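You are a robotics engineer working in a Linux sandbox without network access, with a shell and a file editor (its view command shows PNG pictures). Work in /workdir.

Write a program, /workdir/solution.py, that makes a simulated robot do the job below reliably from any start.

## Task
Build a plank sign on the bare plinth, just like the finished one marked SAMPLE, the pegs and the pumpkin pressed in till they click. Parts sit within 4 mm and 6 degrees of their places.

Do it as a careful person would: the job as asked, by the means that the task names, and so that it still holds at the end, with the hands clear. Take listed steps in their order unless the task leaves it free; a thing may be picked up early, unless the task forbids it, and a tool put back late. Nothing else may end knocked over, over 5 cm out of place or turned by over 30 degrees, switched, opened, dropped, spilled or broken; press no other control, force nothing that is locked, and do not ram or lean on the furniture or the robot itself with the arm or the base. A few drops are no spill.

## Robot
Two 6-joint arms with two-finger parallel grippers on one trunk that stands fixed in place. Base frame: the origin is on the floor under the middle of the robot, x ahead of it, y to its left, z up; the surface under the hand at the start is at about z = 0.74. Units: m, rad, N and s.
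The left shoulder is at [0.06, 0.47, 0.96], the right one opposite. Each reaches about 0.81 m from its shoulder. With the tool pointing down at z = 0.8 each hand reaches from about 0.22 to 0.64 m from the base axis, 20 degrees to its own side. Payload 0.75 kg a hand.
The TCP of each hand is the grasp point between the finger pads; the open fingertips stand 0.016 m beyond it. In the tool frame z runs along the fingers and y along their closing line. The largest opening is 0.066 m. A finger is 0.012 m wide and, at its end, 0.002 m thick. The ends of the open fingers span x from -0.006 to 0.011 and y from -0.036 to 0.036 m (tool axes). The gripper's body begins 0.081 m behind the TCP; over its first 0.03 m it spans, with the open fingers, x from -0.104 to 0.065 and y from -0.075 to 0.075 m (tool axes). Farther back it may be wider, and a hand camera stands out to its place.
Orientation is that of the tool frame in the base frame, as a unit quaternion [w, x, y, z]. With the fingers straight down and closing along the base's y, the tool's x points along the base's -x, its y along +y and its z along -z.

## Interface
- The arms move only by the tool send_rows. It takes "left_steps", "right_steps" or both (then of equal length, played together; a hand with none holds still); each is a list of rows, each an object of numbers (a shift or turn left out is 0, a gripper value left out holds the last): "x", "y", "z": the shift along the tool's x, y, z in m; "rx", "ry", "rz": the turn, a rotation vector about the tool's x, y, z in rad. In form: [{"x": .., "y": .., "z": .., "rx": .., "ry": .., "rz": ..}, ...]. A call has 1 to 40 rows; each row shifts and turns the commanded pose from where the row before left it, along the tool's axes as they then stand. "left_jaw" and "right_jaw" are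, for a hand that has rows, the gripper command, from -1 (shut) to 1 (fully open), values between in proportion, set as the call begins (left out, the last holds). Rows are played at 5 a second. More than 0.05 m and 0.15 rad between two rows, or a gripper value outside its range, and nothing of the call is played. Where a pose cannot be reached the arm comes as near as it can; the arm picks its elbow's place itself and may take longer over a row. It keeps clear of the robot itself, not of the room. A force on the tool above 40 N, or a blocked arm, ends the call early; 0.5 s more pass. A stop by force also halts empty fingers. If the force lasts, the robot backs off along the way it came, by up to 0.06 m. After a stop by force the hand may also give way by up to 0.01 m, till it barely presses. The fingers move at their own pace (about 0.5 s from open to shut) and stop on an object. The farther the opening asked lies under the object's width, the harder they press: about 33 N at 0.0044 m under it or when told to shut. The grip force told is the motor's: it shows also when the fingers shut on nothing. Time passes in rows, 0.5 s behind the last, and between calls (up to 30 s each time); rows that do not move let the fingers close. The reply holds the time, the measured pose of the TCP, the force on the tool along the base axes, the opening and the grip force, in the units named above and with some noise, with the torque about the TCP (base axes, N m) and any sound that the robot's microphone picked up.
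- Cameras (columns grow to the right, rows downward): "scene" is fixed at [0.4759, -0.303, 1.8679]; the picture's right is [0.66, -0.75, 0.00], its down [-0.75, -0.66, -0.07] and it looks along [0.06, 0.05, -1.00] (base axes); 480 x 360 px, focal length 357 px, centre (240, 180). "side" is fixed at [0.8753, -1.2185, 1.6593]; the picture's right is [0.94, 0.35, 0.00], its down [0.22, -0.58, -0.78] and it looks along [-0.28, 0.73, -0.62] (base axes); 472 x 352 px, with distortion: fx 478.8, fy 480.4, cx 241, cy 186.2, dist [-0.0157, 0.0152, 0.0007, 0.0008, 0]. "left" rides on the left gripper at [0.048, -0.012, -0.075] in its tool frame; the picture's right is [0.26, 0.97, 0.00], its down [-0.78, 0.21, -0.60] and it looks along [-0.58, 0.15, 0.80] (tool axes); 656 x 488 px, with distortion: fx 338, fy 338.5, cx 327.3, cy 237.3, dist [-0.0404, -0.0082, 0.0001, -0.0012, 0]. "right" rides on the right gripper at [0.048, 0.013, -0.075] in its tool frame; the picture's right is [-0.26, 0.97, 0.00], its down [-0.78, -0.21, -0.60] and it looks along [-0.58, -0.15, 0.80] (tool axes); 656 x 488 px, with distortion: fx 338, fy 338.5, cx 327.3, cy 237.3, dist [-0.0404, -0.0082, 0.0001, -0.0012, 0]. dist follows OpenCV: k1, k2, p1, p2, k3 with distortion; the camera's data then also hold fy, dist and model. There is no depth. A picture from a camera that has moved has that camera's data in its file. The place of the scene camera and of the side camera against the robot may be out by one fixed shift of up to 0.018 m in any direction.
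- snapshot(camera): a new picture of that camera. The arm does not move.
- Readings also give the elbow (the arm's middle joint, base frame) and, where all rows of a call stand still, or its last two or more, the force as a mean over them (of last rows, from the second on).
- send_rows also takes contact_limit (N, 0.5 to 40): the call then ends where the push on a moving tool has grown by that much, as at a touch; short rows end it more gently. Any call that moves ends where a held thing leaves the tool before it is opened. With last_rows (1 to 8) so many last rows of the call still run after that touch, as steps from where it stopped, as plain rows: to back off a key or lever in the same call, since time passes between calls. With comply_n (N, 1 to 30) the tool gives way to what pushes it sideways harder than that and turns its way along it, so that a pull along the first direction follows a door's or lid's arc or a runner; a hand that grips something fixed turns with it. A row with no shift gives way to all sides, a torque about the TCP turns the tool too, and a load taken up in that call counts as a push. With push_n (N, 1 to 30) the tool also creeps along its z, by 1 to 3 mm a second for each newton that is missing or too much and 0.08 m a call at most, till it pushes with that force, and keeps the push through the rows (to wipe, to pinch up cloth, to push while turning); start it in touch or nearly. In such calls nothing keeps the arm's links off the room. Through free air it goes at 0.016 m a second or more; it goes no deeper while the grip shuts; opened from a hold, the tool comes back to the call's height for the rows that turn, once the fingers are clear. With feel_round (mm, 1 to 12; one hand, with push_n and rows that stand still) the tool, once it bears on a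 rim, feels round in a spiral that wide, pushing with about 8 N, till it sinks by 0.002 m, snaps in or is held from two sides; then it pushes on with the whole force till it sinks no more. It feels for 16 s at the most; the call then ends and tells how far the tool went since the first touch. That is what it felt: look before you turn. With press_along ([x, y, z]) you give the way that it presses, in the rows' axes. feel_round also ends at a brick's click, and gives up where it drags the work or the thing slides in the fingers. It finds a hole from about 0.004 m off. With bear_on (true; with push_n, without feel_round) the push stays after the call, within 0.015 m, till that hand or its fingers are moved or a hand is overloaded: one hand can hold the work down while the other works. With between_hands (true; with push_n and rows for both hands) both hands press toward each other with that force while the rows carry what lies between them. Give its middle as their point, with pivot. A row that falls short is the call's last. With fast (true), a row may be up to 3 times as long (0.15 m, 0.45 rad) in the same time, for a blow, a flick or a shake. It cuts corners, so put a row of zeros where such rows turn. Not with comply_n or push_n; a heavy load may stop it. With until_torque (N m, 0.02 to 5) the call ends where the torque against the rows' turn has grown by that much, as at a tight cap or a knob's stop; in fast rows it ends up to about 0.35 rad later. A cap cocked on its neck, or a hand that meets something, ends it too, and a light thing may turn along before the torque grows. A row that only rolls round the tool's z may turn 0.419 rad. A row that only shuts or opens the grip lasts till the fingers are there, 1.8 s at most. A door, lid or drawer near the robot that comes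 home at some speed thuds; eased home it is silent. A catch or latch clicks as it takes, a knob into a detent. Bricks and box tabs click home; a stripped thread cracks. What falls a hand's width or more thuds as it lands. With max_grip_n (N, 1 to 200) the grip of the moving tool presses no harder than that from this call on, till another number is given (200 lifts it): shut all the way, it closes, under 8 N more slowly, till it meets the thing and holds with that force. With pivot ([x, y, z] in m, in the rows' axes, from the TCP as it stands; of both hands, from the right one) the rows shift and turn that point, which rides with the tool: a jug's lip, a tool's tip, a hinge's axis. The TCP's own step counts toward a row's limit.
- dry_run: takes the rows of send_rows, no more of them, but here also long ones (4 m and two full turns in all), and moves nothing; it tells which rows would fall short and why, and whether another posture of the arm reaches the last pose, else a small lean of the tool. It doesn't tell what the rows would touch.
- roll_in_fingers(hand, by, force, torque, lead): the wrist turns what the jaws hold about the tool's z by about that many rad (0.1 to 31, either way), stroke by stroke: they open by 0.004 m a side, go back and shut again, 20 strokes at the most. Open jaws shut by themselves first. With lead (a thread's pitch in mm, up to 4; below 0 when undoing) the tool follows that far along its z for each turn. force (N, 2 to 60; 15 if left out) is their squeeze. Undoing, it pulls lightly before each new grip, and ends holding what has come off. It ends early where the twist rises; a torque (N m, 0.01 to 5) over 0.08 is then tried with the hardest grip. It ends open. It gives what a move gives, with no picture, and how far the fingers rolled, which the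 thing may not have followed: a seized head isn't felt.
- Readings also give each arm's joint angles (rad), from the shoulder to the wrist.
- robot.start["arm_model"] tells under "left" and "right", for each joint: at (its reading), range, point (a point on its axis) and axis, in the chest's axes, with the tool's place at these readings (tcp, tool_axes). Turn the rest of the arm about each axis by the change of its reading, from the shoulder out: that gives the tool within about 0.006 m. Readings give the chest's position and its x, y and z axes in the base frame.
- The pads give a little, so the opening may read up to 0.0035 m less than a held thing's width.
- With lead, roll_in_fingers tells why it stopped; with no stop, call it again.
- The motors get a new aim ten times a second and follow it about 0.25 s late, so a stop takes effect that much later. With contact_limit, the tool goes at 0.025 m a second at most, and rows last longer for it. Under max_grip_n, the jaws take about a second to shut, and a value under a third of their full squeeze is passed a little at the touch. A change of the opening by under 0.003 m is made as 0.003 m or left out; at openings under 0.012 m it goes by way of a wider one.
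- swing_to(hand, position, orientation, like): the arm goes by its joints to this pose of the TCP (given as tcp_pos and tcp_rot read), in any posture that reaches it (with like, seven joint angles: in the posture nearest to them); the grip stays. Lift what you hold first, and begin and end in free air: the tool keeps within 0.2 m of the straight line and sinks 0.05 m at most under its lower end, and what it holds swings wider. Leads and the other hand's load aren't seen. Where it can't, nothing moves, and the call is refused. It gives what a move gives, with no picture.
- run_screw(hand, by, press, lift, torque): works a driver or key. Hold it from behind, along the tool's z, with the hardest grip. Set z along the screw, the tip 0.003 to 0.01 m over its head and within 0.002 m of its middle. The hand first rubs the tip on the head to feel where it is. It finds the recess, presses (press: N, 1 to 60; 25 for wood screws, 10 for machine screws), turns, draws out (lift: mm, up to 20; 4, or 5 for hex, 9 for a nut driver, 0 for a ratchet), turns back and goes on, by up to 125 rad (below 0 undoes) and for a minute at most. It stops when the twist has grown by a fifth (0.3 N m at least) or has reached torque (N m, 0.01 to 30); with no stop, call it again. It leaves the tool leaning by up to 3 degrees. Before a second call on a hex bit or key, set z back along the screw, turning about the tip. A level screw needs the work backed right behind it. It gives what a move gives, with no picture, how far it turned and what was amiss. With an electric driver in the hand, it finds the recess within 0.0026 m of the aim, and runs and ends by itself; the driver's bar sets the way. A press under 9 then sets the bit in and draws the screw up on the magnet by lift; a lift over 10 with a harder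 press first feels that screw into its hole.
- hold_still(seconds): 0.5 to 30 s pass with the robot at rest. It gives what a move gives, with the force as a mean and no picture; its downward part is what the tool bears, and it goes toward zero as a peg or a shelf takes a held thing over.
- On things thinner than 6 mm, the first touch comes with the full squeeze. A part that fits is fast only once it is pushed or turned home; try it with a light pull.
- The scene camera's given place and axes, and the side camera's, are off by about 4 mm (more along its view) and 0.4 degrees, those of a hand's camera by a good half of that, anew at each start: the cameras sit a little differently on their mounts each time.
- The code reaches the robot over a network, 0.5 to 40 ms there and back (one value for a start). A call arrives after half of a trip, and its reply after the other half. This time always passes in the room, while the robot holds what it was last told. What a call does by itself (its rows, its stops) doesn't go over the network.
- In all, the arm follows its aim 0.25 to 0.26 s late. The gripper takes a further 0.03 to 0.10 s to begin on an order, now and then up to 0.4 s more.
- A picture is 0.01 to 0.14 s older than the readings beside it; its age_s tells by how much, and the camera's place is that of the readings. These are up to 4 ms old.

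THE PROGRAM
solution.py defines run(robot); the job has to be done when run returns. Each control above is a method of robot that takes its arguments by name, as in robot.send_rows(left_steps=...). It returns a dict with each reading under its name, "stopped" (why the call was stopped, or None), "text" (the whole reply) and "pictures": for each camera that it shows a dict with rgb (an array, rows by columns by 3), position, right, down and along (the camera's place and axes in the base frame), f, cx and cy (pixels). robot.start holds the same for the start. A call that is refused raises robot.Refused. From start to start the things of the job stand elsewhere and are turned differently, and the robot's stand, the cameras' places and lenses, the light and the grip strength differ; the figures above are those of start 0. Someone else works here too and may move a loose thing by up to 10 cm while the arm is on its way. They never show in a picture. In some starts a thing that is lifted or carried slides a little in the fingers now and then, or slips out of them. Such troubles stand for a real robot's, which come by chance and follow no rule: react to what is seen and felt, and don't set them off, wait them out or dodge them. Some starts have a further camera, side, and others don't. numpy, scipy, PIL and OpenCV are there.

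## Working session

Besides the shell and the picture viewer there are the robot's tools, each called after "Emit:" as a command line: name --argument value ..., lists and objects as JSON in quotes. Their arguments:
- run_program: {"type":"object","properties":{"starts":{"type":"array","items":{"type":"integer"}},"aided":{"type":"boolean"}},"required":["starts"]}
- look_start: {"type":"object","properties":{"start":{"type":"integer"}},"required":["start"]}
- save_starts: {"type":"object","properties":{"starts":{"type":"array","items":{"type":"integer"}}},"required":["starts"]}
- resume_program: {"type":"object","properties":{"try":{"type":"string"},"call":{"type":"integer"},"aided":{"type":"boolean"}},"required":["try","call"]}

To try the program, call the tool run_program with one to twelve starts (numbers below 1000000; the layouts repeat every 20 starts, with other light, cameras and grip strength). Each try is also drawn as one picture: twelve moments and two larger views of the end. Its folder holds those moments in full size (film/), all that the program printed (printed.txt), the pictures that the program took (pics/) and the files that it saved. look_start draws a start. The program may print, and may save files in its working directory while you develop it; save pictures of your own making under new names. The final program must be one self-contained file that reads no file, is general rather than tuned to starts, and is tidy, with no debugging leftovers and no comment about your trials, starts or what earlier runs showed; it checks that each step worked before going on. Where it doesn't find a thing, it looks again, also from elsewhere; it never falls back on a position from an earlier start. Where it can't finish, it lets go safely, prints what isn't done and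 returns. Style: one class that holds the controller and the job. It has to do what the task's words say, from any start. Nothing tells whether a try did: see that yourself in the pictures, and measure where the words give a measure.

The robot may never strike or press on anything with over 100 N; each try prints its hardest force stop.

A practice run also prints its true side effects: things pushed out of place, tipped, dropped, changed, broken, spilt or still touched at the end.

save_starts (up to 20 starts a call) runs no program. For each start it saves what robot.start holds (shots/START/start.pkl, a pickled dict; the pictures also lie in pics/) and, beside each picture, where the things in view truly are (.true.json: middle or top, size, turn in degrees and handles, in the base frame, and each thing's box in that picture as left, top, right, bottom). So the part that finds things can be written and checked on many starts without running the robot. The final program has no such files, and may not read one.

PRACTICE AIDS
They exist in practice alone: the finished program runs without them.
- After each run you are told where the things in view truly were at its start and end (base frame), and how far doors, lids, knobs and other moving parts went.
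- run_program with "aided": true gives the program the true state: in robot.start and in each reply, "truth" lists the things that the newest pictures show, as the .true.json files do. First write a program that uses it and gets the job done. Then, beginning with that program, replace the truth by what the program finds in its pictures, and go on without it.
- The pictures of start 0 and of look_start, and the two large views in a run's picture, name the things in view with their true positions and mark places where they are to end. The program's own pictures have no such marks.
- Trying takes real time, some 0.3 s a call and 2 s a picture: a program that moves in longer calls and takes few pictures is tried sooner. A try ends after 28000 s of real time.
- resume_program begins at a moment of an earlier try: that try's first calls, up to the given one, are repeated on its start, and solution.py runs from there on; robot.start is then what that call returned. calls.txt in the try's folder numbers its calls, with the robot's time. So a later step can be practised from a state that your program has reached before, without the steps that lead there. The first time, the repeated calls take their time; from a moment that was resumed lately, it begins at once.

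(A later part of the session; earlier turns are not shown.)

```bash
cd /workdir; sed -n 160,257p src/b_shapes.py; sed -n 1,8p src/c_pictures.py
```

```text
              box((0.03, 0.066), (-0.026, 0.026), (-0.1, -0.073)),
              box((-0.115, -0.037), (-0.027, 0.027), (-0.14, -0.095)),
              box((-0.037, 0.035), (-0.036, 0.036), (-0.225, -0.098))], spacing=0.01)
LOWER_LINK = shape([box((-FOREARM - 0.03, 0.025), (-0.036, 0.036), (-0.036, 0.036))])
UPPER_LINK = shape([box((-0.07, 0.03), (-0.045, 0.045), (-0.12, UPPER_ARM + 0.03))])
PLATFORM = shape([box((-0.4, 0.19), (-0.9, 0.9), (0.7, 0.84))], spacing=1)
ROOM = shape([box((-0.4, 1.5), (-1.2, 1.2), (0.5, TABLE))] + PLATFORM.solids, spacing=1)
BOARD = shape([block(SOCKET_X + POST_HALF, POST_HALF, 0, RAIL_Z, y=SOCKET_Y)], spacing=0.02)
MIRROR = np.diag([1.0, -1, 1, 1])


def planes_of(placed):
    """The planes, in the base frame, of shapes given with their poses."""
    return np.vstack([form.planes @ inv(T) for form, T in placed])


def heights(points, planes):
    """How far each point lies over each plane of each body."""
    rows = np.float32(planes.reshape(-1, 4))
    return (np.float32(points) @ rows[:, :3].T + rows[:, 3]).reshape(len(points), -1, FACES)


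def gap(form, T, planes):
    """How near a shape comes to any of the bodies, up to 0.1 m."""
    points = move(T, form.cloud)
    middle = (points.min(0) + points.max(0)) / 2
    near = heights(middle[None], planes)[0].max(1) < np.linalg.norm(np.ptp(points, axis=0)) / 2 + 0.06
    return min(0.1, heights(points, planes[near]).max(2).min()) if near.any() else 0.1


def grasp(point, closing, approach, tilt, depth, width, cost):
    """A tool pose that pinches a point, depth behind the fingertips, tilted about the closing line.

    Its ways are the tool poses, each with a cost, from which shutting the fingers leads to it.
    """
    axes = turn(tilt * closing)[:3, :3] @ np.c_[np.cross(closing, approach), closing, approach]
    pinch = np.array([0.0035, 0, 0.016 - depth])
    T = pose(axes, point) @ shift(-pinch)
    return Record(T=T, pinch=pinch, width=width, ways=T[None], costs=np.array([cost]))


def degrees(limit, step):
    return np.radians(np.arange(-limit, limit + 1, step))


def grasps(form):
    """The ways to take hold of a thing, in its own frame."""
    both, found = (1, -1), []
    if form.pieces:
        for tilt, depth in itertools.product(degrees(140, 10), (0.01, 0.007, 0.004)):
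            found.append(grasp(0 * Z, Y, -Z, tilt, depth * form.radius / PEG.radius, 2 * form.radius,
                               0.9 * abs(tilt) + 0.15 * (tilt < 0) + 1.2 - 120 * depth))
    elif form is POST:
        for closing, tilt, height in itertools.product((Y, -Y, X, -X), degrees(90, 15), (0.166, 0.125, 0.085)):
            found.append(grasp(height * Z, closing, -Z, tilt, 0.016, 2 * POST_HALF, 0.3 * abs(closing[0]) + 4 * height))
    elif form is PLANK:
        for side, tilt, x, high in itertools.product(both, degrees(30, 10), (0, -0.015, 0.015, -0.03, 0.03), (0, 1)):
            found.append(grasp((x, 0, 0.026 + 0.004 * high), side * Y, -Z, tilt, 0.01 - 0.003 * high, 0.008,
                               1.5 * abs(tilt) + 20 * abs(x) + high))
    elif form is RAIL:
        for side, up, tilt, x in itertools.product(both, both, degrees(45, 15), (0, -0.03, 0.03, -0.08, 0.08)):
            for closing, approach, width in ((Y, Z, 0.032), (Z, Y, 0.016)):
                found.append(grasp((x, 0, 0), side * closing, up * approach, tilt, 0.0035 - 0.004 * abs(tilt), width,
                                   0.7 * abs(tilt) + 500 * x * x))
    elif form is PLINTH:
        for end, side, tilt in itertools.product(both, both, degrees(40, 10)):
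            for closing, wall in ((end * X, 0.135 - SOCKET_X - SOCKET_HALF), (Y, 0.05 - SOCKET_Y - SOCKET_HALF)):
                point = np.array([end * SOCKET_X, SOCKET_Y, PLINTH_TOP - 0.002]) + closing * (SOCKET_HALF + wall / 2)
                found.append(grasp(point, side * closing, -Z, tilt, 0.005 - 0.005 * abs(tilt), wall, abs(tilt)))
    skews = degrees(0 if form is POST else 32, 4)
    leans = np.clip(skews, -0.2, 0.2) * (form is PLANK)
    for hold in found:
        points = move(inv(hold.T), form.cloud)
        hold.back = shift(0, 0, min(-0.04, points[np.abs(points[:, 0]) < 0.025, 2].min() - 0.022))
        if form.pieces:
            hold.ways = np.array([turn(roll * Z) @ hold.T for roll in degrees(180, 10)[1:]])
        else:
            hold.ways = np.array([turn(lean * hold.T[:3, 0]) @ hold.T @ turn((skew - lean) * X, hold.pinch)
                                  for skew, lean in zip(skews, leans)])
            hold.costs = hold.costs + 4 * np.abs(skews)
    return found


def rough_grasps(form, T):
    """Ways to take a peg or the pumpkin at T from above, good enough to lay it down elsewhere."""
    found, tilts = [], np.radians([-30, -15, 0, 15, 30, 40, 46, 50, 54])
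    for heading, tilt, depth in itertools.product(degrees(180, 10)[1:], tilts, (0.009, 0.005, 0.001)):
        axes = pointing(0 * Z, heading, tilt)[:3, :3]
        _, closing, approach = axes.T @ T[:3, :3]
        if abs(closing[2]) < 0.83:
            found.append(grasp(0 * Z, closing, approach, 0, depth * form.radius / PEG.radius, 2 * form.radius,
                               3 * closing[2] ** 2 + abs(tilt) / 2 + 1.2 - 120 * depth))
            found[-1].back = shift(axes[2] * (0.022 + 1.3 * form.radius))
    return found


for graspable in (PEG, PUMPKIN, POST, PLANK, RAIL, PLINTH):
    graspable.grasps = grasps(graspable)

# ---------------------------------------------------------------- pictures

# Tints against the table's, as warmth, lack of green and lightness (see tints).
COLOURS = {"dark": (0.74, 0.02, -0.18), "tan": (0.8, -0.16, -0.03), "cream": (0.3, -0.05, 0.12),
           "shade": (0.55, 0.0, -0.62), "orange": (1.45, 0.06, -0.12), "yellow": (1.3, -0.69, 0.0),
           "green": (0.5, -0.53, -0.1), "red": (1.12, 0.62, -0.17)}
```

```bash
cd /workdir; cat src/e_seeing.py
```

```text
    # ------------------------------------------------------------ seeing

    def snap(self, camera):
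        return self.view_of(camera, self.robot.snapshot(camera=camera)["pictures"][camera])

    def view_of(self, camera, picture):
        view = Record(camera=camera, lens=picture, rgb=np.float32(picture["rgb"]), edges={}, tint=None)
        if camera in HANDS:
            arm = self.arms[camera]
            self.note(camera, camera_pose(picture) @ inv(arm.camera))
            view.q, view.width = arm.q, arm.width
        return view

    def outline(self, view, things, spacing=5):
        """Points on the things' visible edges, and how the unknowns move them in the picture."""
        lens, (C, moves_eye), blinds, columns = view.lens, self.eye(view), self.blinds(view), []
        for owner, thing in enumerate(things):
            T, moves_thing = self.locate(thing)
            M = inv(C) @ T
            points, steps, edge, slop = contour(thing.form, inv(M)[:3, 3])
            pixels = project(lens, move(M, points))
            along = project(lens, move(M, points + steps)) - pixels
            length = np.linalg.norm(along, axis=1) * in_picture(lens, move(M, points))
            run = np.cumsum(length)
            keep = np.flatnonzero(run // spacing > (run - length) // spacing)
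            keep = keep[~hidden(C[:3, 3], move(T, points[keep]), blinds)] if len(keep) else keep
            if len(keep):
                near = move(M, points[keep])
                flow = np.stack([project(lens, near + 1e-5 * axis) - pixels[keep] for axis in (X, Y, Z)], -1) * 1e5
                levers = np.where(slop[keep, None] > ROUGH, M[:3, 3], near)
                rows = np.concatenate([flow, np.cross(levers[:, None], flow)], -1)
                columns.append((pixels[keep], unit(along[keep])[:, ::-1] * (1, -1),
                                rows @ (adjoint(inv(C)) @ (moves_thing - moves_eye)),
                                slop[keep] * lens["f"] / near[:, 2],
                                np.bincount(edge[keep])[edge[keep]], np.full(len(keep), owner)))
        if not columns:
            return None
        pixels, normals, flow, slop, fellows, owner = map(np.concatenate, zip(*columns))
        owned = np.eye(len(things))[owner]
        outward = ((pixels - owned @ (owned.T @ pixels / np.maximum(owned.sum(0), 1)[:, None])) * normals).sum(1)
        return Record(pixels=pixels, normals=normals, flow=flow, slop=slop, owner=owner,
                      swell=0.4 * np.sign(outward)[:, None] * owned,
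                      across=np.einsum("ni,nij->nj", normals, flow),
                      weight=1 / ((0.35 ** 2 + slop ** 2) * np.maximum(1, fellows * spacing / 18)))

    def snap_to_edges(self, view, marks):
        """The likely change of the unknowns that lays an outline on the picture's edges."""
        some = self.rng.permutation(len(marks.pixels))[:250]
        values, vectors = np.linalg.eigh(self.cov)
        root = vectors * np.sqrt(np.maximum(values, 0))
        _, sizes, ways = np.linalg.svd(marks.across[some] @ root / np.sqrt(len(some)), full_matrices=False)
        if sizes[0] < 1.2:
            return np.zeros(len(self.cov))
        ways = root @ ways[sizes > 0.6].T
        flow, sizes = marks.flow[some] @ ways, sizes[sizes > 0.6]
        slant = np.round(np.arctan2(*marks.normals[some].T[::-1]) / np.pi * 8).astype(int) % 8
        best, spread = np.zeros(len(sizes)), np.ones(len(sizes))
        for blur in (6, 2) if sizes[0] > 6 else (2,):
            strength = self.edge_strength(view, blur)

            def score(guesses):
                at = np.round(marks.pixels[some] + np.einsum("nij,mj->mni", flow, guesses)).astype(int)
                at = np.clip(at, 0, np.subtract(strength.shape[1::-1], 1))
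                return strength[at[..., 1], at[..., 0], slant].mean(1) * np.exp(-0.01 * (guesses ** 2).sum(1))

            best = climb(score, best, spread, self.rng, 3000 if blur == 6 else 1000)[0]
            spread = np.minimum(1, 4 / sizes)
        return ways @ best

    @staticmethod
    def edge_strength(view, blur):
        if not view.edges:
            view.edges[0] = edge_maps(view.rgb)
        if blur not in view.edges:
            smooth = cv2.GaussianBlur(view.edges[0], (0, 0), blur)
            view.edges[blur] = smooth - cv2.blur(smooth, (8 * blur + 1,) * 2)
        return view.edges[blur]

    def fit(self, view, things, search=True):
        """Updates the estimate by one picture; for each thing, its points and the share that fit."""
        before, marks = self.memory(), self.outline(view, things)
        if marks is None or len(marks.pixels) < 8:
            return np.zeros(len(things), int), np.zeros(len(things))
        identity = np.eye(len(self.cov))
        change = self.snap_to_edges(view, marks) if search else np.zeros(len(identity))
        for reach in (5, 3, 2):
            self.recall(before, change)
            marks = self.outline(view, things) or marks
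            offsets, power = find_edges(view.rgb, marks.pixels, marks.normals, reach + 1)
            offsets = offsets + (marks.across @ change)[:, None]
            scale, each = (reach / 3 + marks.slop)[:, None], np.arange(len(power))
            for _ in range(4):
                miss = offsets - (marks.across @ change)[:, None]
                nearness = 1 / (1 + (miss / scale) ** 2)
                chosen = each, (np.sqrt(power) * nearness).argmax(1)
                told = weighed(marks, marks.weight * (power[chosen] > 0) * nearness[chosen] ** 2)
                gain = told @ marks.across @ self.cov
                change = self.cov @ np.linalg.solve(identity + gain, told @ offsets[chosen])
        self.recall(before, change)
        self.cov -= self.cov @ np.linalg.solve(identity + gain, gain)
        self.cov = (self.cov + self.cov.T) / 2
        fitting = (power[chosen] > 0) & (np.abs(miss[chosen]) < 0.9 + 1.2 * marks.slop)
        count, fitted, whole = (np.bincount(marks.owner, weights, len(things))
                                for weights in (None, fitting / (0.5 + marks.slop), 1 / (0.5 + marks.slop)))
        return count, fitted / np.maximum(whole, 1e-9)

    def tint_of(self, view):
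        """The picture's tints against the table's."""
        if view.tint is None:
            tint = tints(view.rgb)
            spots = self.free_spots(view, 0.015)
            if len(spots) < 30:
                spots = self.free_spots(view, 0.004)
            seen = sample(tint, project(view.lens, move(inv(self.eye(view)[0]), spots)))
            view.tint = tint - np.median(seen[seen[:, 0] <= np.percentile(seen[:, 0], 60)], 0)
        return view.tint

    def free_spots(self, view, pitch):
        """Points of the table that the picture shows, as far as known things tell."""
        C = self.eye(view)[0]
        spots = np.array(list(itertools.product(np.arange(0.2, 0.95, pitch), np.arange(-0.76, 0.7, pitch), [TABLE])))
        spots = spots[in_picture(view.lens, move(inv(C), spots))]
        return spots[~hidden(C[:3, 3], spots, self.blinds(view))]

    def candidates(self, view, parts, spots, count):
        """Likely (score, x, y, yaw) of a thing that rests like this, by its colours alone."""
        C, groups = inv(self.eye(view)[0]), probes(parts, self.rng)
        maps = {colour: likeness(self.tint_of(view), COLOURS[colour]) for colour, _, _ in groups}
        for other in self.present():
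            if other.form.pieces or other.form is PLANK or other.form is SAMPLE:
                hull = cv2.convexHull(np.int32(project(view.lens, move(C @ self.where(other), other.form.cloud)) + 0.5))
                for image in maps.values():
                    cv2.fillConvexPoly(image, hull, 0)

        def score(guesses):
            turned = np.exp(1j * guesses[:, 2:])
            total = 0
            for colour, points, weights in groups:
                at = turned * (points[:, 0] + 1j * points[:, 1]) + guesses[:, :1] + 1j * guesses[:, 1:2]
                at = np.stack([at.real, at.imag, np.broadcast_to(TABLE + points[:, 2], at.shape)], -1)
                total = total + sample(maps[colour], project(view.lens, move(C, at))) @ weights
            return total

        colour, points, _ = groups[0]
        size = np.ptp(points, axis=0).max()
        around = spots[:, None] + (0, 0, points[:, 2].mean()) + 0.12 * size * np.array([0 * X, X, Y, -X, -Y])
        spots = spots[sample(maps[colour], project(view.lens, move(C, around))).mean(1) > 0.15][:, :2]
        if not len(spots):
            return []
        guesses = np.c_[np.repeat(spots, 24, 0), np.tile(np.arange(24) * np.pi / 12, len(spots))]
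        marks, found = np.concatenate([score(part) for part in np.array_split(guesses, 1 + len(guesses) // 5000)]), []
        for _ in range(count):
            start = guesses[marks.argmax()]
            best, mark = climb(score, start, (0.006, 0.006, 0.12), self.rng, 300, 3)
            found.append((mark, *best))
            apart = np.hypot(*(guesses[:, :2] - start[:2]).T) > max(0.03, 0.2 * size)
            marks[~apart & (np.abs(wrap(guesses[:, 2] - start[2])) < 0.7)] = -9
        return sorted(found, reverse=True)

    def family(self, thing):
        return [thing] + [other for other in self.things if other.known and other.parent is thing]

    def find(self, view, thing):
        """Searches a picture for a thing that rests on the table, with all it carries."""
        family = self.family(thing)
        places = [np.eye(4)] + [other.value for other in family[1:]]
        spots, options = self.free_spots(view, 0.008), []
        for rest in rests(thing.form):
            parts = [(member.form, rest @ T, member.colour) for member, T in zip(family, places)]
            options += [(mark, flat(x, y, yaw) @ rest) for mark, x, y, yaw in self.candidates(view, parts, spots, 5)]
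        before, tried = self.memory(), []
        for mark, T in sorted(options, key=lambda option: -option[0])[:8]:
            if mark > 0.25:
                self.put(thing, T, (0.009, 0.009, 0.0002, 0.001, 0.001, 0.05))
                count, share = self.fit(view, family)
                tried.append((mark + count @ share / max(count.sum(), 25), self.where(thing)))
                self.recall(before)
        mark, T = max(tried, key=lambda option: option[0], default=(0, None))
        if mark < 1.15:
            thing.known = False
            return False
        if thing is self.plank_rack and T[0, 1] < 0:
            T = T @ turn(np.pi * Z)
        self.put(thing, T, (0.05, 0.05, 0.0002, 0.001, 0.001, 0.2))
        self.fit(view, family, search=False)
        self.doubt(thing, NUDGE / 4, shift(T[:3, 3]))
        return True

    def try_fit(self, view, things, spread=None):
        """Keeps a fit only if it is good: True, False, or None if too little is in sight."""
        before = self.memory()
        if spread is not None:
            T, parent = self.where(things[0]), things[0].parent
            self.doubt(things[0], spread, self.tool(parent) if parent in HANDS else T if parent else shift(T[:3, 3]))
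        count, share = self.fit(view, things)
        if count.sum() >= 14 and count @ share / count.sum() > GOOD_FIT:
            return True
        self.recall(before)
        return False if count.sum() >= 25 else None

    def study(self, view):
        """Updates the estimate by a picture and notes, for each thing in sight, whether it fits."""
        apart = [thing for thing in self.present() if thing.form.pieces or thing.parent in HANDS]
        rigid = self.present(but=apart + [self.sample])
        before = self.memory()
        count, share = self.fit(view, rigid)
        strays = []
        for thing, points, part in zip(rigid, count, share):
            thing.fits = True if points >= 14 and part > GOOD_FIT else None
            members = [among(other, self.family(thing)) for other in rigid]
            if points and part < GOOD_FIT or count[members] @ share[members] < GOOD_FIT * count[members].sum():
                strays.append(thing)
        if strays:
            self.recall(before)
            good = [thing for thing in rigid if not among(thing, strays) and not among(thing.parent, strays)]
            if not self.try_fit(view, good):
                for thing in good:
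                    thing.fits = None
        for thing in sorted(strays, key=lambda stray: stray.parent is not None):
            if thing.parent is None:
                family = [other for other in rigid if among(other, self.family(thing))]
                thing.fits = self.try_fit(view, family, NUDGE) or self.try_fit(view, [thing], NUDGE)
            elif thing.parent.fits is False:
                thing.fits = False
            else:
                thing.fits = self.try_fit(view, [thing]) or self.try_fit(
                    view, [thing], LEAN if thing.parent is self.plank_rack else PLAY)
        for thing in apart:
            thing.fits = None if thing.parent == view.camera else self.try_fit(view, [thing])
            if thing.fits is False and thing.parent in HANDS:
                thing.fits = self.try_fit(view, [thing], SLIDE + 2 * thing.form.roll)
            elif thing.fits is False:
                thing.fits = self.try_fit(view, [thing], PLAY if thing.seated else TUMBLE / 2)
        return view

    def spots_near(self, thing, radius):
        steps = np.arange(-radius, radius + 1e-6, 0.006)
        return np.array(list(itertools.product(steps, steps, [TABLE]))) + self.where(thing)[:3, 3] * (1, 1, 0)

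    def knob_options(self, view, thing, spots):
        """How a peg or the pumpkin may rest at these spots, by colour: (score, pose), best first."""
        options = [(mark, flat(x, y, yaw) @ rest) for rest in rests(thing.form)
                   for mark, x, y, yaw in self.candidates(view, [(thing.form, rest, None)], spots, 3)]
        return sorted((option for option in options if option[0] > 0.2), key=lambda option: -option[0])

    def fit_knob(self, views, thing, spots):
        """Settles on the guess at a peg or the pumpkin that fits all the views best."""
        before, tried = self.memory(), []
        options = [option for view in views for option in self.knob_options(view, thing, spots)[:4]]
        for _, T in options:
            self.put(thing, T, TUMBLE)
            for view in views + views:
                self.doubt(thing, TUMBLE / 6, shift(self.where(thing)[:3, 3]))
                self.fit(view, [thing])
            count, share = np.hstack([self.fit(view, [thing], search=False) for view in views])
            colours = np.mean([self.colour_match(view, thing) for view in views])
            if count.sum() >= 25 and count @ share / count.sum() > GOOD_FIT and colours > 0.3:
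                tried.append((count @ share / count.sum() + colours, self.memory()))
            self.recall(before)
        if tried:
            self.recall(max(tried, key=lambda option: option[0])[1])
        return bool(tried)

    def colour_match(self, view, thing):
        """How well the middle of a thing's bodies shows the colours they should have."""
        M, marks = inv(self.eye(view)[0]) @ self.where(thing), []
        for body in thing.form.solids:
            middle = body.points.mean(0)
            points = move(M, middle + 0.5 * (body.points - middle))
            tint = sample(self.tint_of(view), project(view.lens, points))
            marks.append(likeness(tint, COLOURS[thing.colour or body.colour]).mean())
        return np.average(marks, weights=[2, 2, 1][:len(marks)])

    def read_groove(self, view, post):
        """Turns the estimate of a standing post to the quarter whose groove fits; whether that was clear."""
        upright, votes, post.form = post.value, np.zeros(4), POST
        for quarter in range(4):
            post.value = upright @ turn(quarter * np.pi / 2 * Z)
            marks = self.outline(view, [post], spacing=3)
            if marks is not None:
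                offsets, power = find_edges(view.rgb, marks.pixels, marks.normals, 2.5)
                votes[quarter] = (2 * ((power > 0) & (np.abs(offsets) < 1)).any(1) - 1) @ marks.weight
        post.value = upright
        self.rename(post, turn(votes.argmax() * np.pi / 2 * Z))
        post.form = POST if votes.max() - np.sort(votes)[-2] > 70 else PLAIN_POST
        return post.form is POST

    def rename(self, thing, symmetry):
        """Swaps a thing's pose for one in which it looks much the same."""
        thing.value, A = thing.value @ symmetry, adjoint(inv(symmetry))
        self.cov[thing.slot] = A @ self.cov[thing.slot]
        self.cov[:, thing.slot] = self.cov[:, thing.slot] @ A.T
```

```bash
cd /workdir; cat src/f_moving.py src/g_survey.py
```

```text
    # ------------------------------------------------------------ moving

    def solve(self, hand, T):
        """The joint readings that bring the tool truly to T (one pose or many)."""
        arm = self.arms[hand]
        return angles(inv(arm.base.value) @ np.asarray(T) @ inv(arm.slack.value)) - arm.offsets.value

    def take_in(self, reply):
        self.reading = {**self.reading, **reply}
        self.sounds += re.findall("[a-z]+", str(reply.get("heard", "")))
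        for hand, arm in self.arms.items():
            self.note(hand, self.read_tool(hand))
            arm.width = max(self.reading[hand + "_width"], 0.0)

    def send(self, hand, aims, jaw=None):
        """Plays joint aims as rows."""
        arm = self.arms[hand]
        extra = {} if jaw is None else {hand + "_jaw": float(np.clip(2 * jaw / OPENING - 1, -1, 1))}
        aims = spaced([arm.sent] + aims, 1.2)
        for first in range(0, len(aims), 40):
            poses = [links(aim)[6] for aim in [arm.sent] + aims[first:first + 40]]
            rows = [dict(zip(("x", "y", "z", "rx", "ry", "rz"), untwist(inv(A) @ B).tolist()))
                    for A, B in zip(poses, poses[1:])]
            reply = self.robot.send_rows(**{hand + "_steps": rows}, **extra)
            self.take_in(reply)
            arm.sent = aims[first:first + 40][-1]
            if reply["stopped"]:
                arm.sent, arm.anchored = arm.q + friction(arm.q)[0], False
                raise Trouble(f"the {hand} arm was stopped: {reply['stopped']}")
            if arm.held and not self.grips(hand, arm.hold):
                raise Trouble(f"the {arm.held.name} has slipped")

    def follow(self, hand, path, pace=1.0, tremble=0, push=None):
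        """Moves through joint postures, each joint's aim leading it by its friction.

        In a fine move the aims of the large joints tremble, which frees them of friction;
        that fades out over so many last rows. A push is a force and its point in the tool.
        """
        arm, aims = self.arms[hand], []
        postures = spaced([arm.q] + list(path), pace)
        if push:
            postures += postures[-1:] * (3 - len(postures))
            for row, q in enumerate(postures):
                frames = self.frames(hand, q)
                torques = np.r_[push[0], np.cross(move(frames[6], push[1]), push[0])] @ screws(frames)
                postures[row] = q + torques / STIFFNESS * min(1, (row + 1) / 3)
        postures = [arm.q] * 2 + postures + postures[-1:] * max(tremble, 2)
        for row, (earlier, q) in enumerate(zip(postures, postures[2:]), 1):
            (sag, band), left = friction(q), len(postures) - 2 - row
            lead = np.clip((q - earlier) / (0.016 if tremble else 0.002), -1, 1)
            if tremble:
                lead[:3] += (1 - np.abs(lead[:3])) * np.sin(left * np.pi / 2) * (1.05 + 0.65 * min(1, left / tremble))
            aims.append(q + sag + arm.bias + lead * band)
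        self.send(hand, aims)

    def line(self, hand, start, poses, step):
        """The postures that move the tool along straight lines through true poses."""
        points = []
        for A, B in zip([start] + poses, poses):
            count = int((np.abs(untwist(inv(A) @ B)) / ([step] * 3 + [6 * step] * 3)).max()) + 1
            points += [between(A, B, (k + 1) / count) for k in range(count)]
        return self.solve(hand, points)

    def steer(self, hand, poses, step=0.012, tremble=4, push=None):
        path = self.line(hand, self.tool(hand), poses, step)
        if (path < LOWEST - 0.12).any() or (path > HIGHEST + 0.12).any():
            raise Trouble(f"a line is out of the {hand} arm's reach")
        self.follow(hand, path, tremble=tremble, push=push)

    def settle(self, hand, T, point=(0, 0, 0), within=0.0012, lever=0.04, tries=4):
        """Moves to a pose and learns the joints' sag, till a point that rides with the tool is in place."""
        arm = self.arms[hand]
        for _ in range(tries):
            self.steer(hand, [T], 0.008, tremble=8)
            arm.bias = np.clip(arm.bias + arm.gain * (self.solve(hand, T) - arm.q), -0.025, 0.025)
            arm.gain, now = max(0.35, arm.gain / 2), self.tool(hand)
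            error = np.r_[(move(T, point) - move(now, point)) * (1, 1, 0.4), untwist(T @ inv(now))[3:] * lever]
            if np.linalg.norm(error) < within:
                break
        return np.linalg.norm(error)

    def jaws(self, hand, width):
        self.send(hand, [self.arms[hand].sent] * 2, jaw=width)

    def anchor(self, hand):
        """Tells the robot the pose it is to hold, so that later rows start from a known one."""
        arm = self.arms[hand]
        T, m = arm.shoulder @ links(arm.sent)[6], arm.sense
        x, y, z, w = Rotation.from_matrix(T[:3, :3]).as_quat().tolist()
        like = np.insert(arm.sent * (m, 1, 1, m, 1, m), 2, 0).tolist()
        self.take_in(self.robot.swing_to(hand=hand, position=T[:3, 3].tolist(), orientation=[w, x, y, z], like=like))
        arm.anchored = True

    # ------------------------------------------------------------ keeping clear

    def obstacles(self, but=(), arm=None):
        """The planes of the room, the things that no hand holds, and an arm with its load."""
        placed = self.placed([thing for thing in self.present(but) if thing.parent not in HANDS or thing.parent == arm])
        return planes_of([(ROOM, np.eye(4))] + placed + (self.limbs(arm) if arm else []))

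    def room(self, hand, q, planes, width=None, load=None, finger_planes=None):
        """The least spare distance of an arm at q, and of its load (shape, pose in the tool)."""
        limbs = self.limbs(hand, q, width)
        near = planes if finger_planes is None else finger_planes
        gaps = [gap(*limb, near) - 0.002 for limb in limbs[:2]]
        gaps += [gap(*limbs[2], planes) - 0.007, gap(*limbs[3], planes) - 0.012]
        return min(gaps + ([gap(load[0], limbs[2][1] @ load[1], near)] if load else []))

    def route(self, hand, goal, planes):
        """Postures that lead an arm to a goal well clear of all else, or None."""
        arm = self.arms[hand]
        load = arm.held and (arm.held.form, arm.held.value)
        ends = [(self.tool(hand, q)[:3, 3], self.room(hand, q, planes, load=load)) for q in (arm.q, goal)]

        def clear(a, b):
            postures = spaced([a, b], 0.4)
            for q in (postures[k] for k in self.rng.permutation(len(postures))):
                at = self.tool(hand, q)[:3, 3]
                need = min([0.02] + [spare + 0.1 * np.linalg.norm(at - end) - 0.005 for end, spare in ends])
                if self.room(hand, q, planes, load=load) < need:
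                    return False
            return True

        def exits(q):
            """Clear ways out of a posture, each a list that begins with it."""
            T = self.tool(hand, q)
            steps = [[]] + [[U] for U in self.solve(hand, [shift(0, 0, 0.07) @ T, T @ shift(0, 0, -0.06)])]
            steps = [way + [(way or [q])[0] - (0, by, 0, 0, 0, 0)] * (by > 0) for way in steps for by in (0, 0.2, 0.45)]
            return [[q] + way for way in steps
                    if np.isfinite(strain(np.array([q] + way)[1:])).all() and all(map(clear, [q] + way, way))]

        def length(path):
            return np.abs(np.diff(path, axis=0)).max(1).sum()

        if clear(arm.q, goal):
            return [goal]
        trees = exits(arm.q), exits(goal)
        pairs = itertools.product(*trees)
        for attempt in range(300):
            for out, back in sorted(pairs, key=lambda pair: length(pair[0] + pair[1][::-1]))[:100 if attempt == 0 else 5]:
                if clear(out[-1], back[-1]):
                    return out[1:] + back[::-1]
            side, pairs = attempt % 2, []
            way = trees[side][self.rng.integers(len(trees[side]))]
            q = way[-1] + (self.resting(hand) - way[-1]) * self.rng.uniform(0, 0.5) + self.rng.normal(0, 0.2, 6)
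            if np.isfinite(strain(q)) and clear(way[-1], q):
                trees[side].append(way + [q])
                pairs = [(way + [q], other)[::1 - 2 * side] for other in trees[1 - side]]
        return None

    def travel(self, hand, goal):
        """Goes through free air to a posture; the other arm makes way if it has to."""
        other, arm = OTHER[hand], self.arms[hand]
        if np.abs(goal - arm.q).max() < 0.005:
            return
        self.make_way(hand, [goal])
        path = self.route(hand, goal, self.obstacles(arm=other))
        if path is None and self.arms[other].held is None and not self.at_rest(other):
            self.rest(other)
            path = self.route(hand, goal, self.obstacles(arm=other))
        if path is None:
            raise Trouble(f"no clear way for the {hand} arm")
        arm.bias, arm.gain, arm.free_at = np.zeros(6), 0.9, 0
        self.follow(hand, path, pace=0.8 if arm.held else 1.0)

    def make_way(self, hand, postures):
        """Sends the other arm to rest if it is near any of these postures."""
        other, held = OTHER[hand], self.arms[hand].held
        planes = planes_of(self.limbs(other))
        near = min(self.room(hand, q, planes, load=held and (held.form, held.value)) for q in postures) < 0.02
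        if near and self.arms[other].held is None and not self.at_rest(other):
            self.rest(other)

    def resting(self, hand):
        side = np.sign(self.arms[hand].shoulder[1, 3])
        return angles(pointing((0.2, 0.12 * side, 0.15), 0.55 * side))

    def at_rest(self, hand):
        return np.abs(self.arms[hand].q - self.resting(hand)).max() < 0.1

    def rest(self, hand, first=True):
        if not self.at_rest(hand):
            path = self.route(hand, self.resting(hand), self.obstacles(arm=OTHER[hand]))
            if path is None and first:
                self.rest(OTHER[hand], first=False)
                path = self.route(hand, self.resting(hand), self.obstacles(arm=OTHER[hand]))
            if path is None:
                raise Trouble(f"no clear way to rest for the {hand} arm")
            self.follow(hand, path)
        if not self.arms[hand].anchored:
            self.anchor(hand)

    # ------------------------------------------------------------ choosing views

    def viewpoints(self, hand, target, distances):
        """Postures from which a hand's camera sees a point between its open fingers."""
        arm = self.arms[hand]
        bearing = np.arctan2(*(target - arm.shoulder[:3, 3])[1::-1])
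        ray = arm.camera[:3, :3] @ unit([0, -0.25, 1])
        poses = []
        for heading, tilt, roll in itertools.product(np.arange(-3, 4) * 0.5, (-0.3, 0, 0.3, 0.6, 0.9), (0, -1.2, 1.2, 2.4, -2.4)):
            T = pointing(target, bearing + heading, tilt, roll)
            poses += [T @ shift(-arm.camera[:3, 3] - distance * ray) for distance in distances]
        postures = self.solve(hand, poses)
        return postures[strain(postures) < 1]

    def drift(self, what, other, point=(0, 0, 0)):
        """How the unknowns move a point of a hand or thing against another thing."""
        T, J = self.locate(what)
        return (adjoint(shift(-move(T, point))) @ (J - self.locate(other)[1]))[:3]

    def scatter(self, drift):
        """How unsure such a point is."""
        return np.sqrt(np.linalg.eigvalsh(drift @ self.cov @ drift.T)[-1])

    def best_view(self, hand, things, target, distances, avoid=(), unlike=None, facing=None, drift=None):
        """The posture whose picture would tell most about these things, or about one drift; or None.

        It keeps off the postures that the other arm is about to take and off the
        line of sight of an earlier view, and may have to face a given side.
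        """
        arm, other = self.arms[hand], OTHER[hand]
        planes = self.obstacles(arm=other if self.arms[other].held else None)
        planes = np.vstack([planes] + [grown(planes_of(self.limbs(other, q, OPENING)), 0.012) for q in avoid])
        postures, options = self.viewpoints(hand, target, distances), []
        margin = 0.018 + min(0.04, 2 * self.scatter(self.drift(hand, self.plinth)))
        for q in [arm.q] + list(postures[self.rng.permutation(len(postures))]):
            view = Record(camera=hand, lens=self.lenses[hand], q=q, width=OPENING)
            sight = unit(target - self.eye(view)[0][:3, 3])
            if unlike is not None and sight @ unit(target - self.eye(unlike)[0][:3, 3]) > 0.85:
                continue
            if facing is not None and sight @ facing > -0.45 or self.room(hand, q, planes, OPENING) < margin:
                continue
            marks = self.outline(view, things, spacing=10)
            if marks is not None:
                gain = np.eye(len(self.cov)) + weighed(marks, marks.weight) @ marks.across @ self.cov
                worth = np.linalg.slogdet(gain)[1] + 2 * np.log(len(marks.pixels))
                if drift is not None:
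                    worth = worth / 4 - 4 * np.log(np.trace(drift @ self.cov @ np.linalg.solve(gain, drift.T)))
                options.append((worth - 0.7 * np.abs(q - arm.q).max() - 0.5 * (q is not arm.q), q))
            if len(options) >= (50 if drift is None else 110):
                break
        return max(options, key=lambda option: option[0], default=(0, None))[1]

    def look(self, hand, things, target, distances=(0.17, 0.23, 0.3), **wishes):
        """Takes a picture from the best viewpoint and studies it."""
        q = self.best_view(hand, things, target, distances, **wishes)
        return None if q is None else self.look_from(hand, q)

    def look_from(self, hand, q):
        self.travel(hand, q)
        if self.arms[hand].width < OPENING - 0.004 and self.room(hand, q, self.obstacles(), OPENING) > 0:
            self.jaws(hand, OPENING)
        return self.study(self.snap(hand))

    # ------------------------------------------------------------ finding things

    def middle(self, thing):
        return move(self.where(thing), (thing.form.cloud.min(0) + thing.form.cloud.max(0)) / 2)

    def nearer_hand(self, place):
        return min(HANDS, key=lambda hand: np.linalg.norm(place - self.arms[hand].shoulder[:3, 3]))

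    def overview(self):
        """A scene picture with the arms out of the way."""
        for hand in HANDS:
            self.rest(hand)
        return self.snap("scene")

    def table_top(self, view):
        """A map of the table, as far as a picture shows it."""
        cells = np.stack(np.meshgrid(np.arange(MAP_SIZE[1]), np.arange(MAP_SIZE[0])), -1)
        points = move(inv(self.eye(view)[0]), np.dstack([cells * CELL + MAP_CORNER, np.full(MAP_SIZE, TABLE)]))
        plain = np.linalg.norm(sample(self.tint_of(view), project(view.lens, points)), axis=2) < 0.2
        plain = cv2.erode(np.uint8(plain & in_picture(view.lens, points)), np.ones((3, 3)))
        _, labels, stats, _ = cv2.connectedComponentsWithStats(plain)
        outline = cv2.convexHull(np.int32(cells[labels == 1 + stats[1:, cv2.CC_STAT_AREA].argmax()]))
        return cv2.fillConvexPoly(np.zeros(MAP_SIZE, np.uint8), outline, 1)

    def sweeps(self):
        """Hand pictures of the whole table, for what the scene picture doesn't show."""
        for x, y in ((0.35, -0.45), (0.6, -0.45), (0.35, -0.15), (0.6, -0.15), (0.35, 0.15), (0.65, 0.25)):
            target = np.array([x, y, TABLE])
            hand = self.nearer_hand(target)
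            planes = self.obstacles()
            postures = [q for q in self.viewpoints(hand, target, (0.38,)) if self.room(hand, q, planes) > 0.06]
            if postures and self.arms[hand].held is None:
                yield self.look_from(hand, min(postures, key=strain))

    def search(self, thing, overview):
        """Finds a thing on the table, first in the scene picture and then from nearer by."""
        find = self.find_knob if thing.form.pieces else self.find
        if not any(find(view, thing) for view in itertools.chain([overview], self.sweeps())):
            raise Trouble(f"the {thing.name} is nowhere to be seen")

    def need(self, *things):
        """Searches for those of the things whose place isn't known."""
        for thing in things:
            if thing is not None and not thing.known:
                self.search(thing, self.overview())
                if not thing.form.pieces and not self.confirm(thing, views=2):
                    self.lose(thing)

    def lose(self, thing):
        """Gives up the estimate of a thing, or of what it rides on if that has moved."""
        if thing.parent in HANDS:
            self.arms[thing.parent].held = None
        elif thing.parent is not None and thing.parent.fits is False:
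            thing = thing.parent
        thing.parent, thing.known, thing.seated = None, False, False
        raise Trouble(f"the {thing.name} is not where it should be")

    def find_knob(self, view, thing):
        """Searches a picture for a peg or the pumpkin, and looks at likely places from two sides."""
        spots, options = self.free_spots(view, 0.006), []
        for other in self.present():
            if other.form.pieces:
                spots = spots[np.linalg.norm(spots[:, :2] - self.where(other)[:2, 3], axis=1) > other.form.radius + 0.008]
        for _, T in self.knob_options(view, thing, spots):
            if all(np.linalg.norm(T[:2, 3] - U[:2, 3]) > 0.04 for U in options):
                options.append(T)
        for T in options[:3]:
            hand, around = self.nearer_hand(T[:3, 3]), []
            self.put(thing, T, (0.01, 0.01, 0.005, 0.5, 0.5, 0.5))
            for _ in range(2):
                q = self.best_view(hand, [thing], T[:3, 3], (0.2, 0.26), unlike=around[-1] if around else None)
                if q is not None:
                    thing.known = False
                    around.append(self.look_from(hand, q))
                    thing.known = True
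            spots, thing.known = self.spots_near(thing, 0.042), False
            if around and self.fit_knob(around, thing, spots):
                return True
            thing.known = False
        return False

    def confirm(self, thing, hand=None, views=1):
        """Looks at a thing till it has fitted so many pictures; the last of them, or None."""
        view, hand = None, hand or self.nearer_hand(self.middle(thing))
        for _ in range(views + 1):
            view = self.look(hand, self.family(thing), self.middle(thing), unlike=view)
            views -= bool(view and thing.fits)
            if not views:
                return view
        return None

    def survey(self):
        """Finds all things, learns the arms' errors and reads the sample."""
        first = [self.view_of(hand, self.lenses[hand]) for hand in HANDS]
        for hand in HANDS:
            self.follow(hand, [self.resting(hand)])
        overview = self.overview()
        self.table = self.table_top(overview)
        large = (self.sample, self.post_rack, self.plank_rack, self.plinth, self.rail)
        missing = [thing for thing in large if not self.find(overview, thing)]
        for view in first:
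            self.study(view)
        for thing in missing:
            self.search(thing, overview)
        self.persist(self.calibrate, "left", self.plank_rack)
        self.persist(self.sort_planks)
        self.persist(self.calibrate, "right", self.post_rack)
        for post in self.posts:
            self.persist(self.find_groove, post)
        self.study(overview)
        for thing in [self.pumpkin] + self.pegs:
            self.attempt(self.search, thing, overview)

    def calibrate(self, hand, rack):
        """Learns an arm's errors from four views of the large things."""
        view = None
        self.rest(OTHER[hand])
        for thing in (rack, self.plinth, rack, self.rail):
            view = self.look(hand, self.present(but=[self.sample]), self.middle(thing), (0.28, 0.35), unlike=view)

    def find_groove(self, post):
        self.need(post.parent, post)
        view, top = None, move(self.where(post), (POST_TOP - 0.02) * Z)
        for _ in range(4):
            view = self.look(self.nearer_hand(top), [post], top, (0.17, 0.22), unlike=view)
            if view and post.fits and self.read_groove(view, post):
                return
        if post.fits is False:
            self.lose(post)
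        raise Trouble("a post's groove can't be made out")

    def paint(self, view, T):
        """The ground colour of the front of a plank at T, or None if too little of it shows."""
        C = self.eye(view)[0]
        points = move(T, list(itertools.product(np.linspace(-0.08, 0.08, 33), [-0.0052], np.linspace(0.01, 0.032, 6))))
        points = points[in_picture(view.lens, move(inv(C), points)) & ~hidden(C[:3, 3], points, self.blinds(view))]
        if len(points) < 50 or unit(C[:3, 3] - T[:3, 3]) @ T[:3, 1] > -0.25:
            return None
        seen = tints(sample(view.rgb, project(view.lens, move(inv(C), points))))
        likes = (np.linalg.norm(seen[:, None] - seen, axis=2) < 0.15).sum(1)
        return seen[likes.argmax()]

    def paints(self, thing, slots):
        """The ground colours of planks at these places in a thing, from as many views as it takes."""
        self.need(thing)
        found = [None] * len(slots)
        for _ in range(4):
            T = self.where(thing)
            target = move(T, np.mean([slot[:3, 3] for slot, paint in zip(slots, found) if paint is None], 0) + 0.018 * Z)
            hand = self.nearer_hand(target)
            q = self.best_view(hand, self.family(thing), target, (0.28, 0.36, 0.44), facing=-T[:3, 1])
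            if q is None:
                break
            view = self.look_from(hand, q)
            if thing is self.sample:
                thing.fits = self.try_fit(view, [thing], NUDGE / 2)
            for k, slot in enumerate(slots):
                if thing.fits and found[k] is None:
                    found[k] = self.paint(view, self.where(thing) @ slot)
            if all(paint is not None for paint in found):
                return np.array(found)
        if thing.fits is False:
            self.lose(thing)
        raise Trouble(f"the colours on the {thing.name} can't be made out")

    def sort_planks(self):
        """Puts the planks in the order of the sample's, from the bottom up."""
        wanted = self.paints(self.sample, [plank_place(k) for k in range(PLANKS)])
        racked = self.paints(self.plank_rack, [plank.value for plank in self.planks])
        apart = (wanted - wanted.mean(0))[:, None] - (racked - racked.mean(0))
        self.planks = [self.planks[k] for k in linear_sum_assignment((apart ** 2).sum(2))[1]]
```

```bash
cd /workdir; cat src/h_planning.py
```

```text
    # ------------------------------------------------------------ planning

    def task(self, thing, site=None):
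        """The poses in the sign that a part may take, with the plinth where it is or at a site.

        The part begins to go in from `rise` over its goal, and is let go `sink` over it at most.
        """
        site, rise, sink = self.where(self.plinth) if site is None else site, 0.012, 0
        if thing.form is POST:
            places, rise = [SOCKETS[[post is thing for post in self.posts].index(True)]], rise + TENON
        elif thing.form is PLANK:
            level = [plank is thing for plank in self.planks].index(True)
            places, depth = [plank_place(level)], POST_TOP - level * PLANK_HIGH
            rise, sink = depth + 0.016, max(0, depth - 0.05)
        elif thing.form is RAIL:
            places = [shift(0, SOCKET_Y, RAIL_Z) @ turn(np.pi * axis) for axis in (0 * X, X, Y, Z)]
        else:
            holes = [(x, SOCKET_Y, RAIL_Z + RAIL_HALF) for x in (-PEG_X, PEG_X)]
            holes = holes if thing.form is PEG else [(*PUMPKIN_AT, PLINTH_TOP)]
            places = [shift(hole + thing.form.half_height * Z) @ turn(roll * Z) for hole in holes for roll in degrees(180, 15)[1:]]
            rise += 0.02 * (thing.form is PUMPKIN) - thing.form.tip - thing.form.half_height
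        taken = [(inv(self.where(self.plinth)) @ self.where(other))[:3, 3]
                 for other in self.things if other.seated and other.form is thing.form and other is not thing]
        places = [T for T in places if all(np.linalg.norm(T[:3, 3] - at) > 0.02 for at in taken)]
        return Record(goals=site @ np.array(places), rise=rise, sink=sink, extra=0.0)

    def effort(self, hand, hold, poses, rise, sink=0):
        """How awkward it is to reach tool poses, to back off from them and to rise above them."""
        at, backed, above = (strain(self.solve(hand, T)) for T in (
            shift(0, 0, sink) @ poses, shift(0, 0, sink) @ poses @ hold.back, shift(0, 0, rise) @ poses))
        return at + above / 2 + backed / 4

    def fits_in(self, hand, hold, T, rise, planes, own):
        """Whether the hand has room to take or leave a thing at tool pose T, and to lift it."""
        width, everything = min(OPENING, hold.width + SPARE), np.vstack([planes, own])
        checks = ((T, width, everything), (T @ hold.back, width, everything),
                  (shift(0, 0, rise / 2) @ T, hold.width, planes), (shift(0, 0, rise) @ T, hold.width, planes))
        return all(self.room(hand, self.solve(hand, U), near, opening, finger_planes=planes) > 0
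                   for U, opening, near in checks)

    def lift_of(self, thing):
        return 0.055 if thing.form.pieces else 0.04

    def plan(self, thing, task, holds=None, start=None):
        """The best hand and grasp for moving a thing to one of a task's goals, or None."""
        start = self.where(thing) if start is None else start
        planes, lift = self.obstacles(but=[thing]), self.lift_of(thing)
        options = [(hold.costs + self.effort(hand, hold, start @ hold.ways, lift), hand, hold)
                   for hand, hold in itertools.product(HANDS, holds or thing.form.grasps)]
        best, own = Record(cost=HOPELESS), planes_of([(thing.form, start)])
        for takes, hand, hold in sorted(options, key=lambda option: option[0].min()):
            if takes.min() + np.min(task.extra) > best.cost - 0.1:
                break
            gives = self.giving(hand, hold, task)
            take = next((k for k in np.argsort(takes)[:12] if takes[k] + gives.min() < best.cost - 0.1
                         and self.fits_in(hand, hold, start @ hold.ways[k], lift, planes, own)), None)
            if take is not None:
                cost, goal = self.choose_goal(hand, thing, hold, task, planes, best.cost - takes[take])
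                if goal is not None:
                    best = Record(cost=cost + takes[take], thing=thing, hand=hand, hold=hold, way=hold.ways[take],
                                  task=task, poses=[goal, shift(0, 0, task.rise) @ goal])
        return best if best.cost < HOPELESS else None

    def giving(self, hand, hold, task):
        return task.extra + self.effort(hand, hold, task.goals @ hold.T, task.rise, task.sink)

    def choose_goal(self, hand, thing, hold, task, planes, limit=HOPELESS):
        """The cost and the pose of the easiest goal at which a hand with this grasp has room."""
        costs = self.giving(hand, hold, task)
        for k in np.argsort(costs)[:25]:
            T = shift(0, 0, task.sink) @ task.goals[k]
            if costs[k] < limit and self.fits_in(hand, hold, T @ hold.T, task.rise - task.sink, planes,
                                                 planes_of([(thing.form, T)])):
                return costs[k], task.goals[k]
        return np.inf, None

    @staticmethod
    def clearance(placed, form, rest, states, table=1):
        """How far a thing that rests at each (x, y, yaw) is, seen from above, from all that is placed."""
        def cell(points):
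            return (points[..., :2] - MAP_CORNER) / CELL

        free = np.ones(MAP_SIZE, np.uint8) * table
        for other, T in placed:
            cv2.fillConvexPoly(free, cv2.convexHull(np.int32(cell(move(T, other.cloud)) + 0.5)), 0)
        distance = np.minimum(cv2.distanceTransform(free, cv2.DIST_L2, 5), 100) * np.float32(CELL)
        points = move(rest, form.cloud)[:, :2]
        points = points[np.unique(np.round(points / 0.02), axis=0, return_index=True)[1]]
        corners = move(rest, np.vstack([body.points for body in form.solids]))[:, :2]
        points = np.vstack([points, corners[ConvexHull(corners).vertices]]) @ (1, 1j)
        at = np.exp(1j * states[:, 2:]) * points + states[:, :1] + 1j * states[:, 1:2]
        return sample(distance, cell(np.stack([at.real, at.imag], -1))).min(1)

    def fixed(self):
        return self.placed([self.post_rack, self.plank_rack, self.sample]) + [(PLATFORM, np.eye(4))]

    def loose(self):
        return [thing for thing in self.present() if not thing.seated and thing.parent is None
                and not among(thing, (self.post_rack, self.plank_rack, self.sample, self.plinth))]

    def ease(self, things, places, sites):
        """What it takes, obstacles apart, to bring each of some like parts to each place at each site."""
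        chance = np.full((len(things), len(places), len(sites)), 1e-30)
        starts = np.array([self.where(thing) for thing in things])[:, None]
        for hand, hold in itertools.product(HANDS, things[0].form.grasps):
            takes = (hold.costs + self.effort(hand, hold, starts @ hold.ways, 0.04)).min(1)
            if takes.min() < 4:
                gives = 1.7 * strain(self.solve(hand, sites @ (np.array(places) @ hold.T)[:, None]))
                chance += np.exp(-(takes[:, None, None] + gives) / 0.3)
        return -0.3 * np.log(chance)

    def site_costs(self, states):
        """How ill each (x, y, yaw) of the plinth suits the building."""
        sites = np.array([flat(*state) for state in states])
        posts = self.ease(self.posts, [shift(0, 0, 0.03) @ T for T in SOCKETS], sites)
        planks = self.ease(self.planks, [shift(0, SOCKET_Y, RAIL_Z + 0.012)], sites)
        beside = self.clearance(self.placed(self.planks + self.posts), BOARD, np.eye(4), states)
        posts = np.minimum(posts[0, 0] + posts[1, 1], posts[0, 1] + posts[1, 0])
        tools = sites @ np.array([pointing((*PUMPKIN_AT, 0.043), heading, 0.8) for heading in (1.2, 1.6, 2.0)])[:, None]
        front = np.min([strain(self.solve(hand, tools)) for hand in HANDS], 0)
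        front += np.exp((0.24 - tools[..., 0, 3] + 0.13 * tools[..., 0, 2]) / 0.02)
        return 0.4 * (posts + planks.sum((0, 1)) / 2 + np.exp((0.085 - beside) / 0.02) + np.minimum(front.min(0), 3) / 1.5)

    def plinth_way(self):
        """Poses that lead the plinth over the table to a good site, clear of racks and the sample."""
        T = self.where(self.plinth)
        axes = [now + step * np.arange(np.ceil((low - now) / step), np.floor((high - now) / step) + 1)
                for now, step, low, high in ((T[0, 3], 0.015, 0.23, 0.8), (T[1, 3], 0.015, -0.42, 0.42))]
        axes.append(yaw_of(T) + np.radians(7.5) * np.arange(-16, 17))
        grid = np.stack(np.meshgrid(*axes, indexing="ij"), -1)
        states = grid.reshape(-1, 3)
        first = np.linalg.norm(states - (*T[:2, 3], yaw_of(T)), axis=1).argmin()
        hard = self.clearance(self.fixed(), PLINTH, np.eye(4), states)
        toll = 1 + 6 * np.exp(-hard / 0.012) + np.where(hard < min(0.009, hard[first] - 0.002), 1e3, 0)
        for thing in self.loose():
            toll += 0.6 * (self.clearance(self.placed([thing]), PLINTH, np.eye(4), states) < 0.02)
        index, moves, size = np.arange(len(states)).reshape(grid.shape[:3]), [], grid.shape[:3]
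        for step in list(itertools.product((-1, 0, 1), repeat=3))[14:]:
            a, b = (index[tuple(slice(max(0, way * k), n + min(0, way * k)) for k, n in zip(step, size))].ravel()
                    for way in (1, -1))
            moves.append((a, b, np.linalg.norm(np.multiply(step, (0.015, 0.015, 0.022))) * (toll[a] + toll[b]) / 2))
        a, b, length = map(np.concatenate, zip(*moves))
        cost, before = dijkstra(csr_matrix((length, (a, b)), (len(states),) * 2), False, first, True)
        ends = np.flatnonzero((cost < 5) & (states[:, 0] < 0.52) & (np.abs(states[:, 1]) < 0.25) & (index.ravel() % 2 == 0))
        ends = np.r_[first, ends]
        cost = cost[ends] + self.site_costs(states[ends]) + 0.3 * np.exp(-hard[ends] / 0.012) + 0.25 * (ends != first)
        way = [ends[cost.argmin()]]
        while way[-1] != first:
            way.append(before[way[-1]])
        way = states[way[::-1]]
        way[1:-1] = (way[:-2] + way[1:-1] + way[2:]) / 3
        return [flat(*state) for state in way]

    def plan_drag(self, way):
        """The hand and grasp that take the plinth farthest along its way, or None."""
        options, planes = [], self.obstacles(but=[self.plinth])
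        for hand, hold in itertools.product(HANDS, PLINTH.grasps):
            for T, cost in zip(hold.ways, hold.costs):
                efforts = self.effort(hand, hold, np.array(way) @ T, 0.0)
                count = np.argmin(np.r_[efforts < 4, False])
                if count > 1:
                    options.append((cost + efforts[:count].max() / 2, count, hand, hold, T))

        def worth(option):
            return option[0] + 3 * (1 - option[1] / len(way)) + (option[1] < len(way))

        best = None
        for cost, count, hand, hold, T in sorted(options, key=worth)[:60]:
            if best and worth((cost, count)) >= worth(best):
                break
            if self.fits_in(hand, hold, way[0] @ T, 0.0, planes, planes_of([(PLINTH, way[0])])):
                clear = [self.room(hand, self.solve(hand, U @ T), planes, hold.width + SPARE) > 0.003 for U in way[:count]]
                option = cost, np.argmin(clear + [False]), hand, hold, T
                if option[1] > 1 and (best is None or worth(option) < worth(best)):
                    best = option
        return best and Record(thing=self.plinth, poses=way[1:best[1]], hand=best[2], hold=best[3], way=best[4])

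    def onward(self, thing, places, site):
        """What it would take to set a part in from each of some like places, with the plinth at a site."""
        costs, task, options = np.full(len(places), BLOCKED), self.task(thing, site), []
        planes = self.obstacles(but=self.loose() + [thing, self.plinth])
        for hand, hold in itertools.product(HANDS, thing.form.grasps):
            ways = [T for T in [hold.T, turn(np.pi * Z) @ hold.T][:1 + bool(thing.form.pieces)] if (places[0] @ T)[2, 2] < -0.6]
            give = self.giving(hand, hold, task).min() if ways else np.inf
            if give < 4:
                takes = hold.costs.min() + np.min([self.effort(hand, hold, places @ T, self.lift_of(thing)) for T in ways], 0)
                options.append((give, takes, hand, hold))
        for give, takes, hand, hold in sorted(options, key=lambda option: option[0] + option[1].min()):
            if (give + takes < np.minimum(costs, costs.min() + 2) - 0.3).any():
                costs = np.minimum(costs, takes + self.choose_goal(hand, thing, hold, task, planes, 4)[0])
        return costs

    def parking(self, thing, way, rest=None, sink=0):
        """The task of laying a part at a free place, off the plinth's way, from where it can go into the sign."""
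        rest = rests(thing.form)[0] if rest is None else rest
        states = np.array(list(itertools.product(np.arange(0.24, 0.66, 0.03), np.arange(-0.66, 0.67, 0.03), degrees(180, 30)[1:])))
        others = self.placed([other for other in self.loose() if other is not thing]) + [(PLINTH, T) for T in way]
        room = self.clearance(self.fixed() + others, thing.form, rest, states, self.table)
        tall = self.clearance([(BOARD, way[-1])] + self.placed([post for post in self.posts if not post.seated]),
                              thing.form, rest, states)
        keep = np.argsort(-np.minimum(room / 0.022, tall / 0.06))[:max(100, np.sum((room > 0.022) & (tall > 0.06)))]
        places = np.array([flat(*state) @ rest for state in states[keep]])
        extra = self.onward(thing, places, way[-1]) + 2 * np.exp(-room[keep] / 0.025) + 4 * np.exp(-tall[keep] / 0.05)
        extra += np.linalg.norm(places[:, :2, 3] - self.where(thing)[:2, 3], axis=1)
        twins = [np.eye(4)] + [turn(np.pi * X)] * (thing.form is RAIL)
        return Record(goals=np.vstack([places @ twin for twin in twins]), rise=0.04, sink=sink, extra=np.tile(extra, len(twins)))
```

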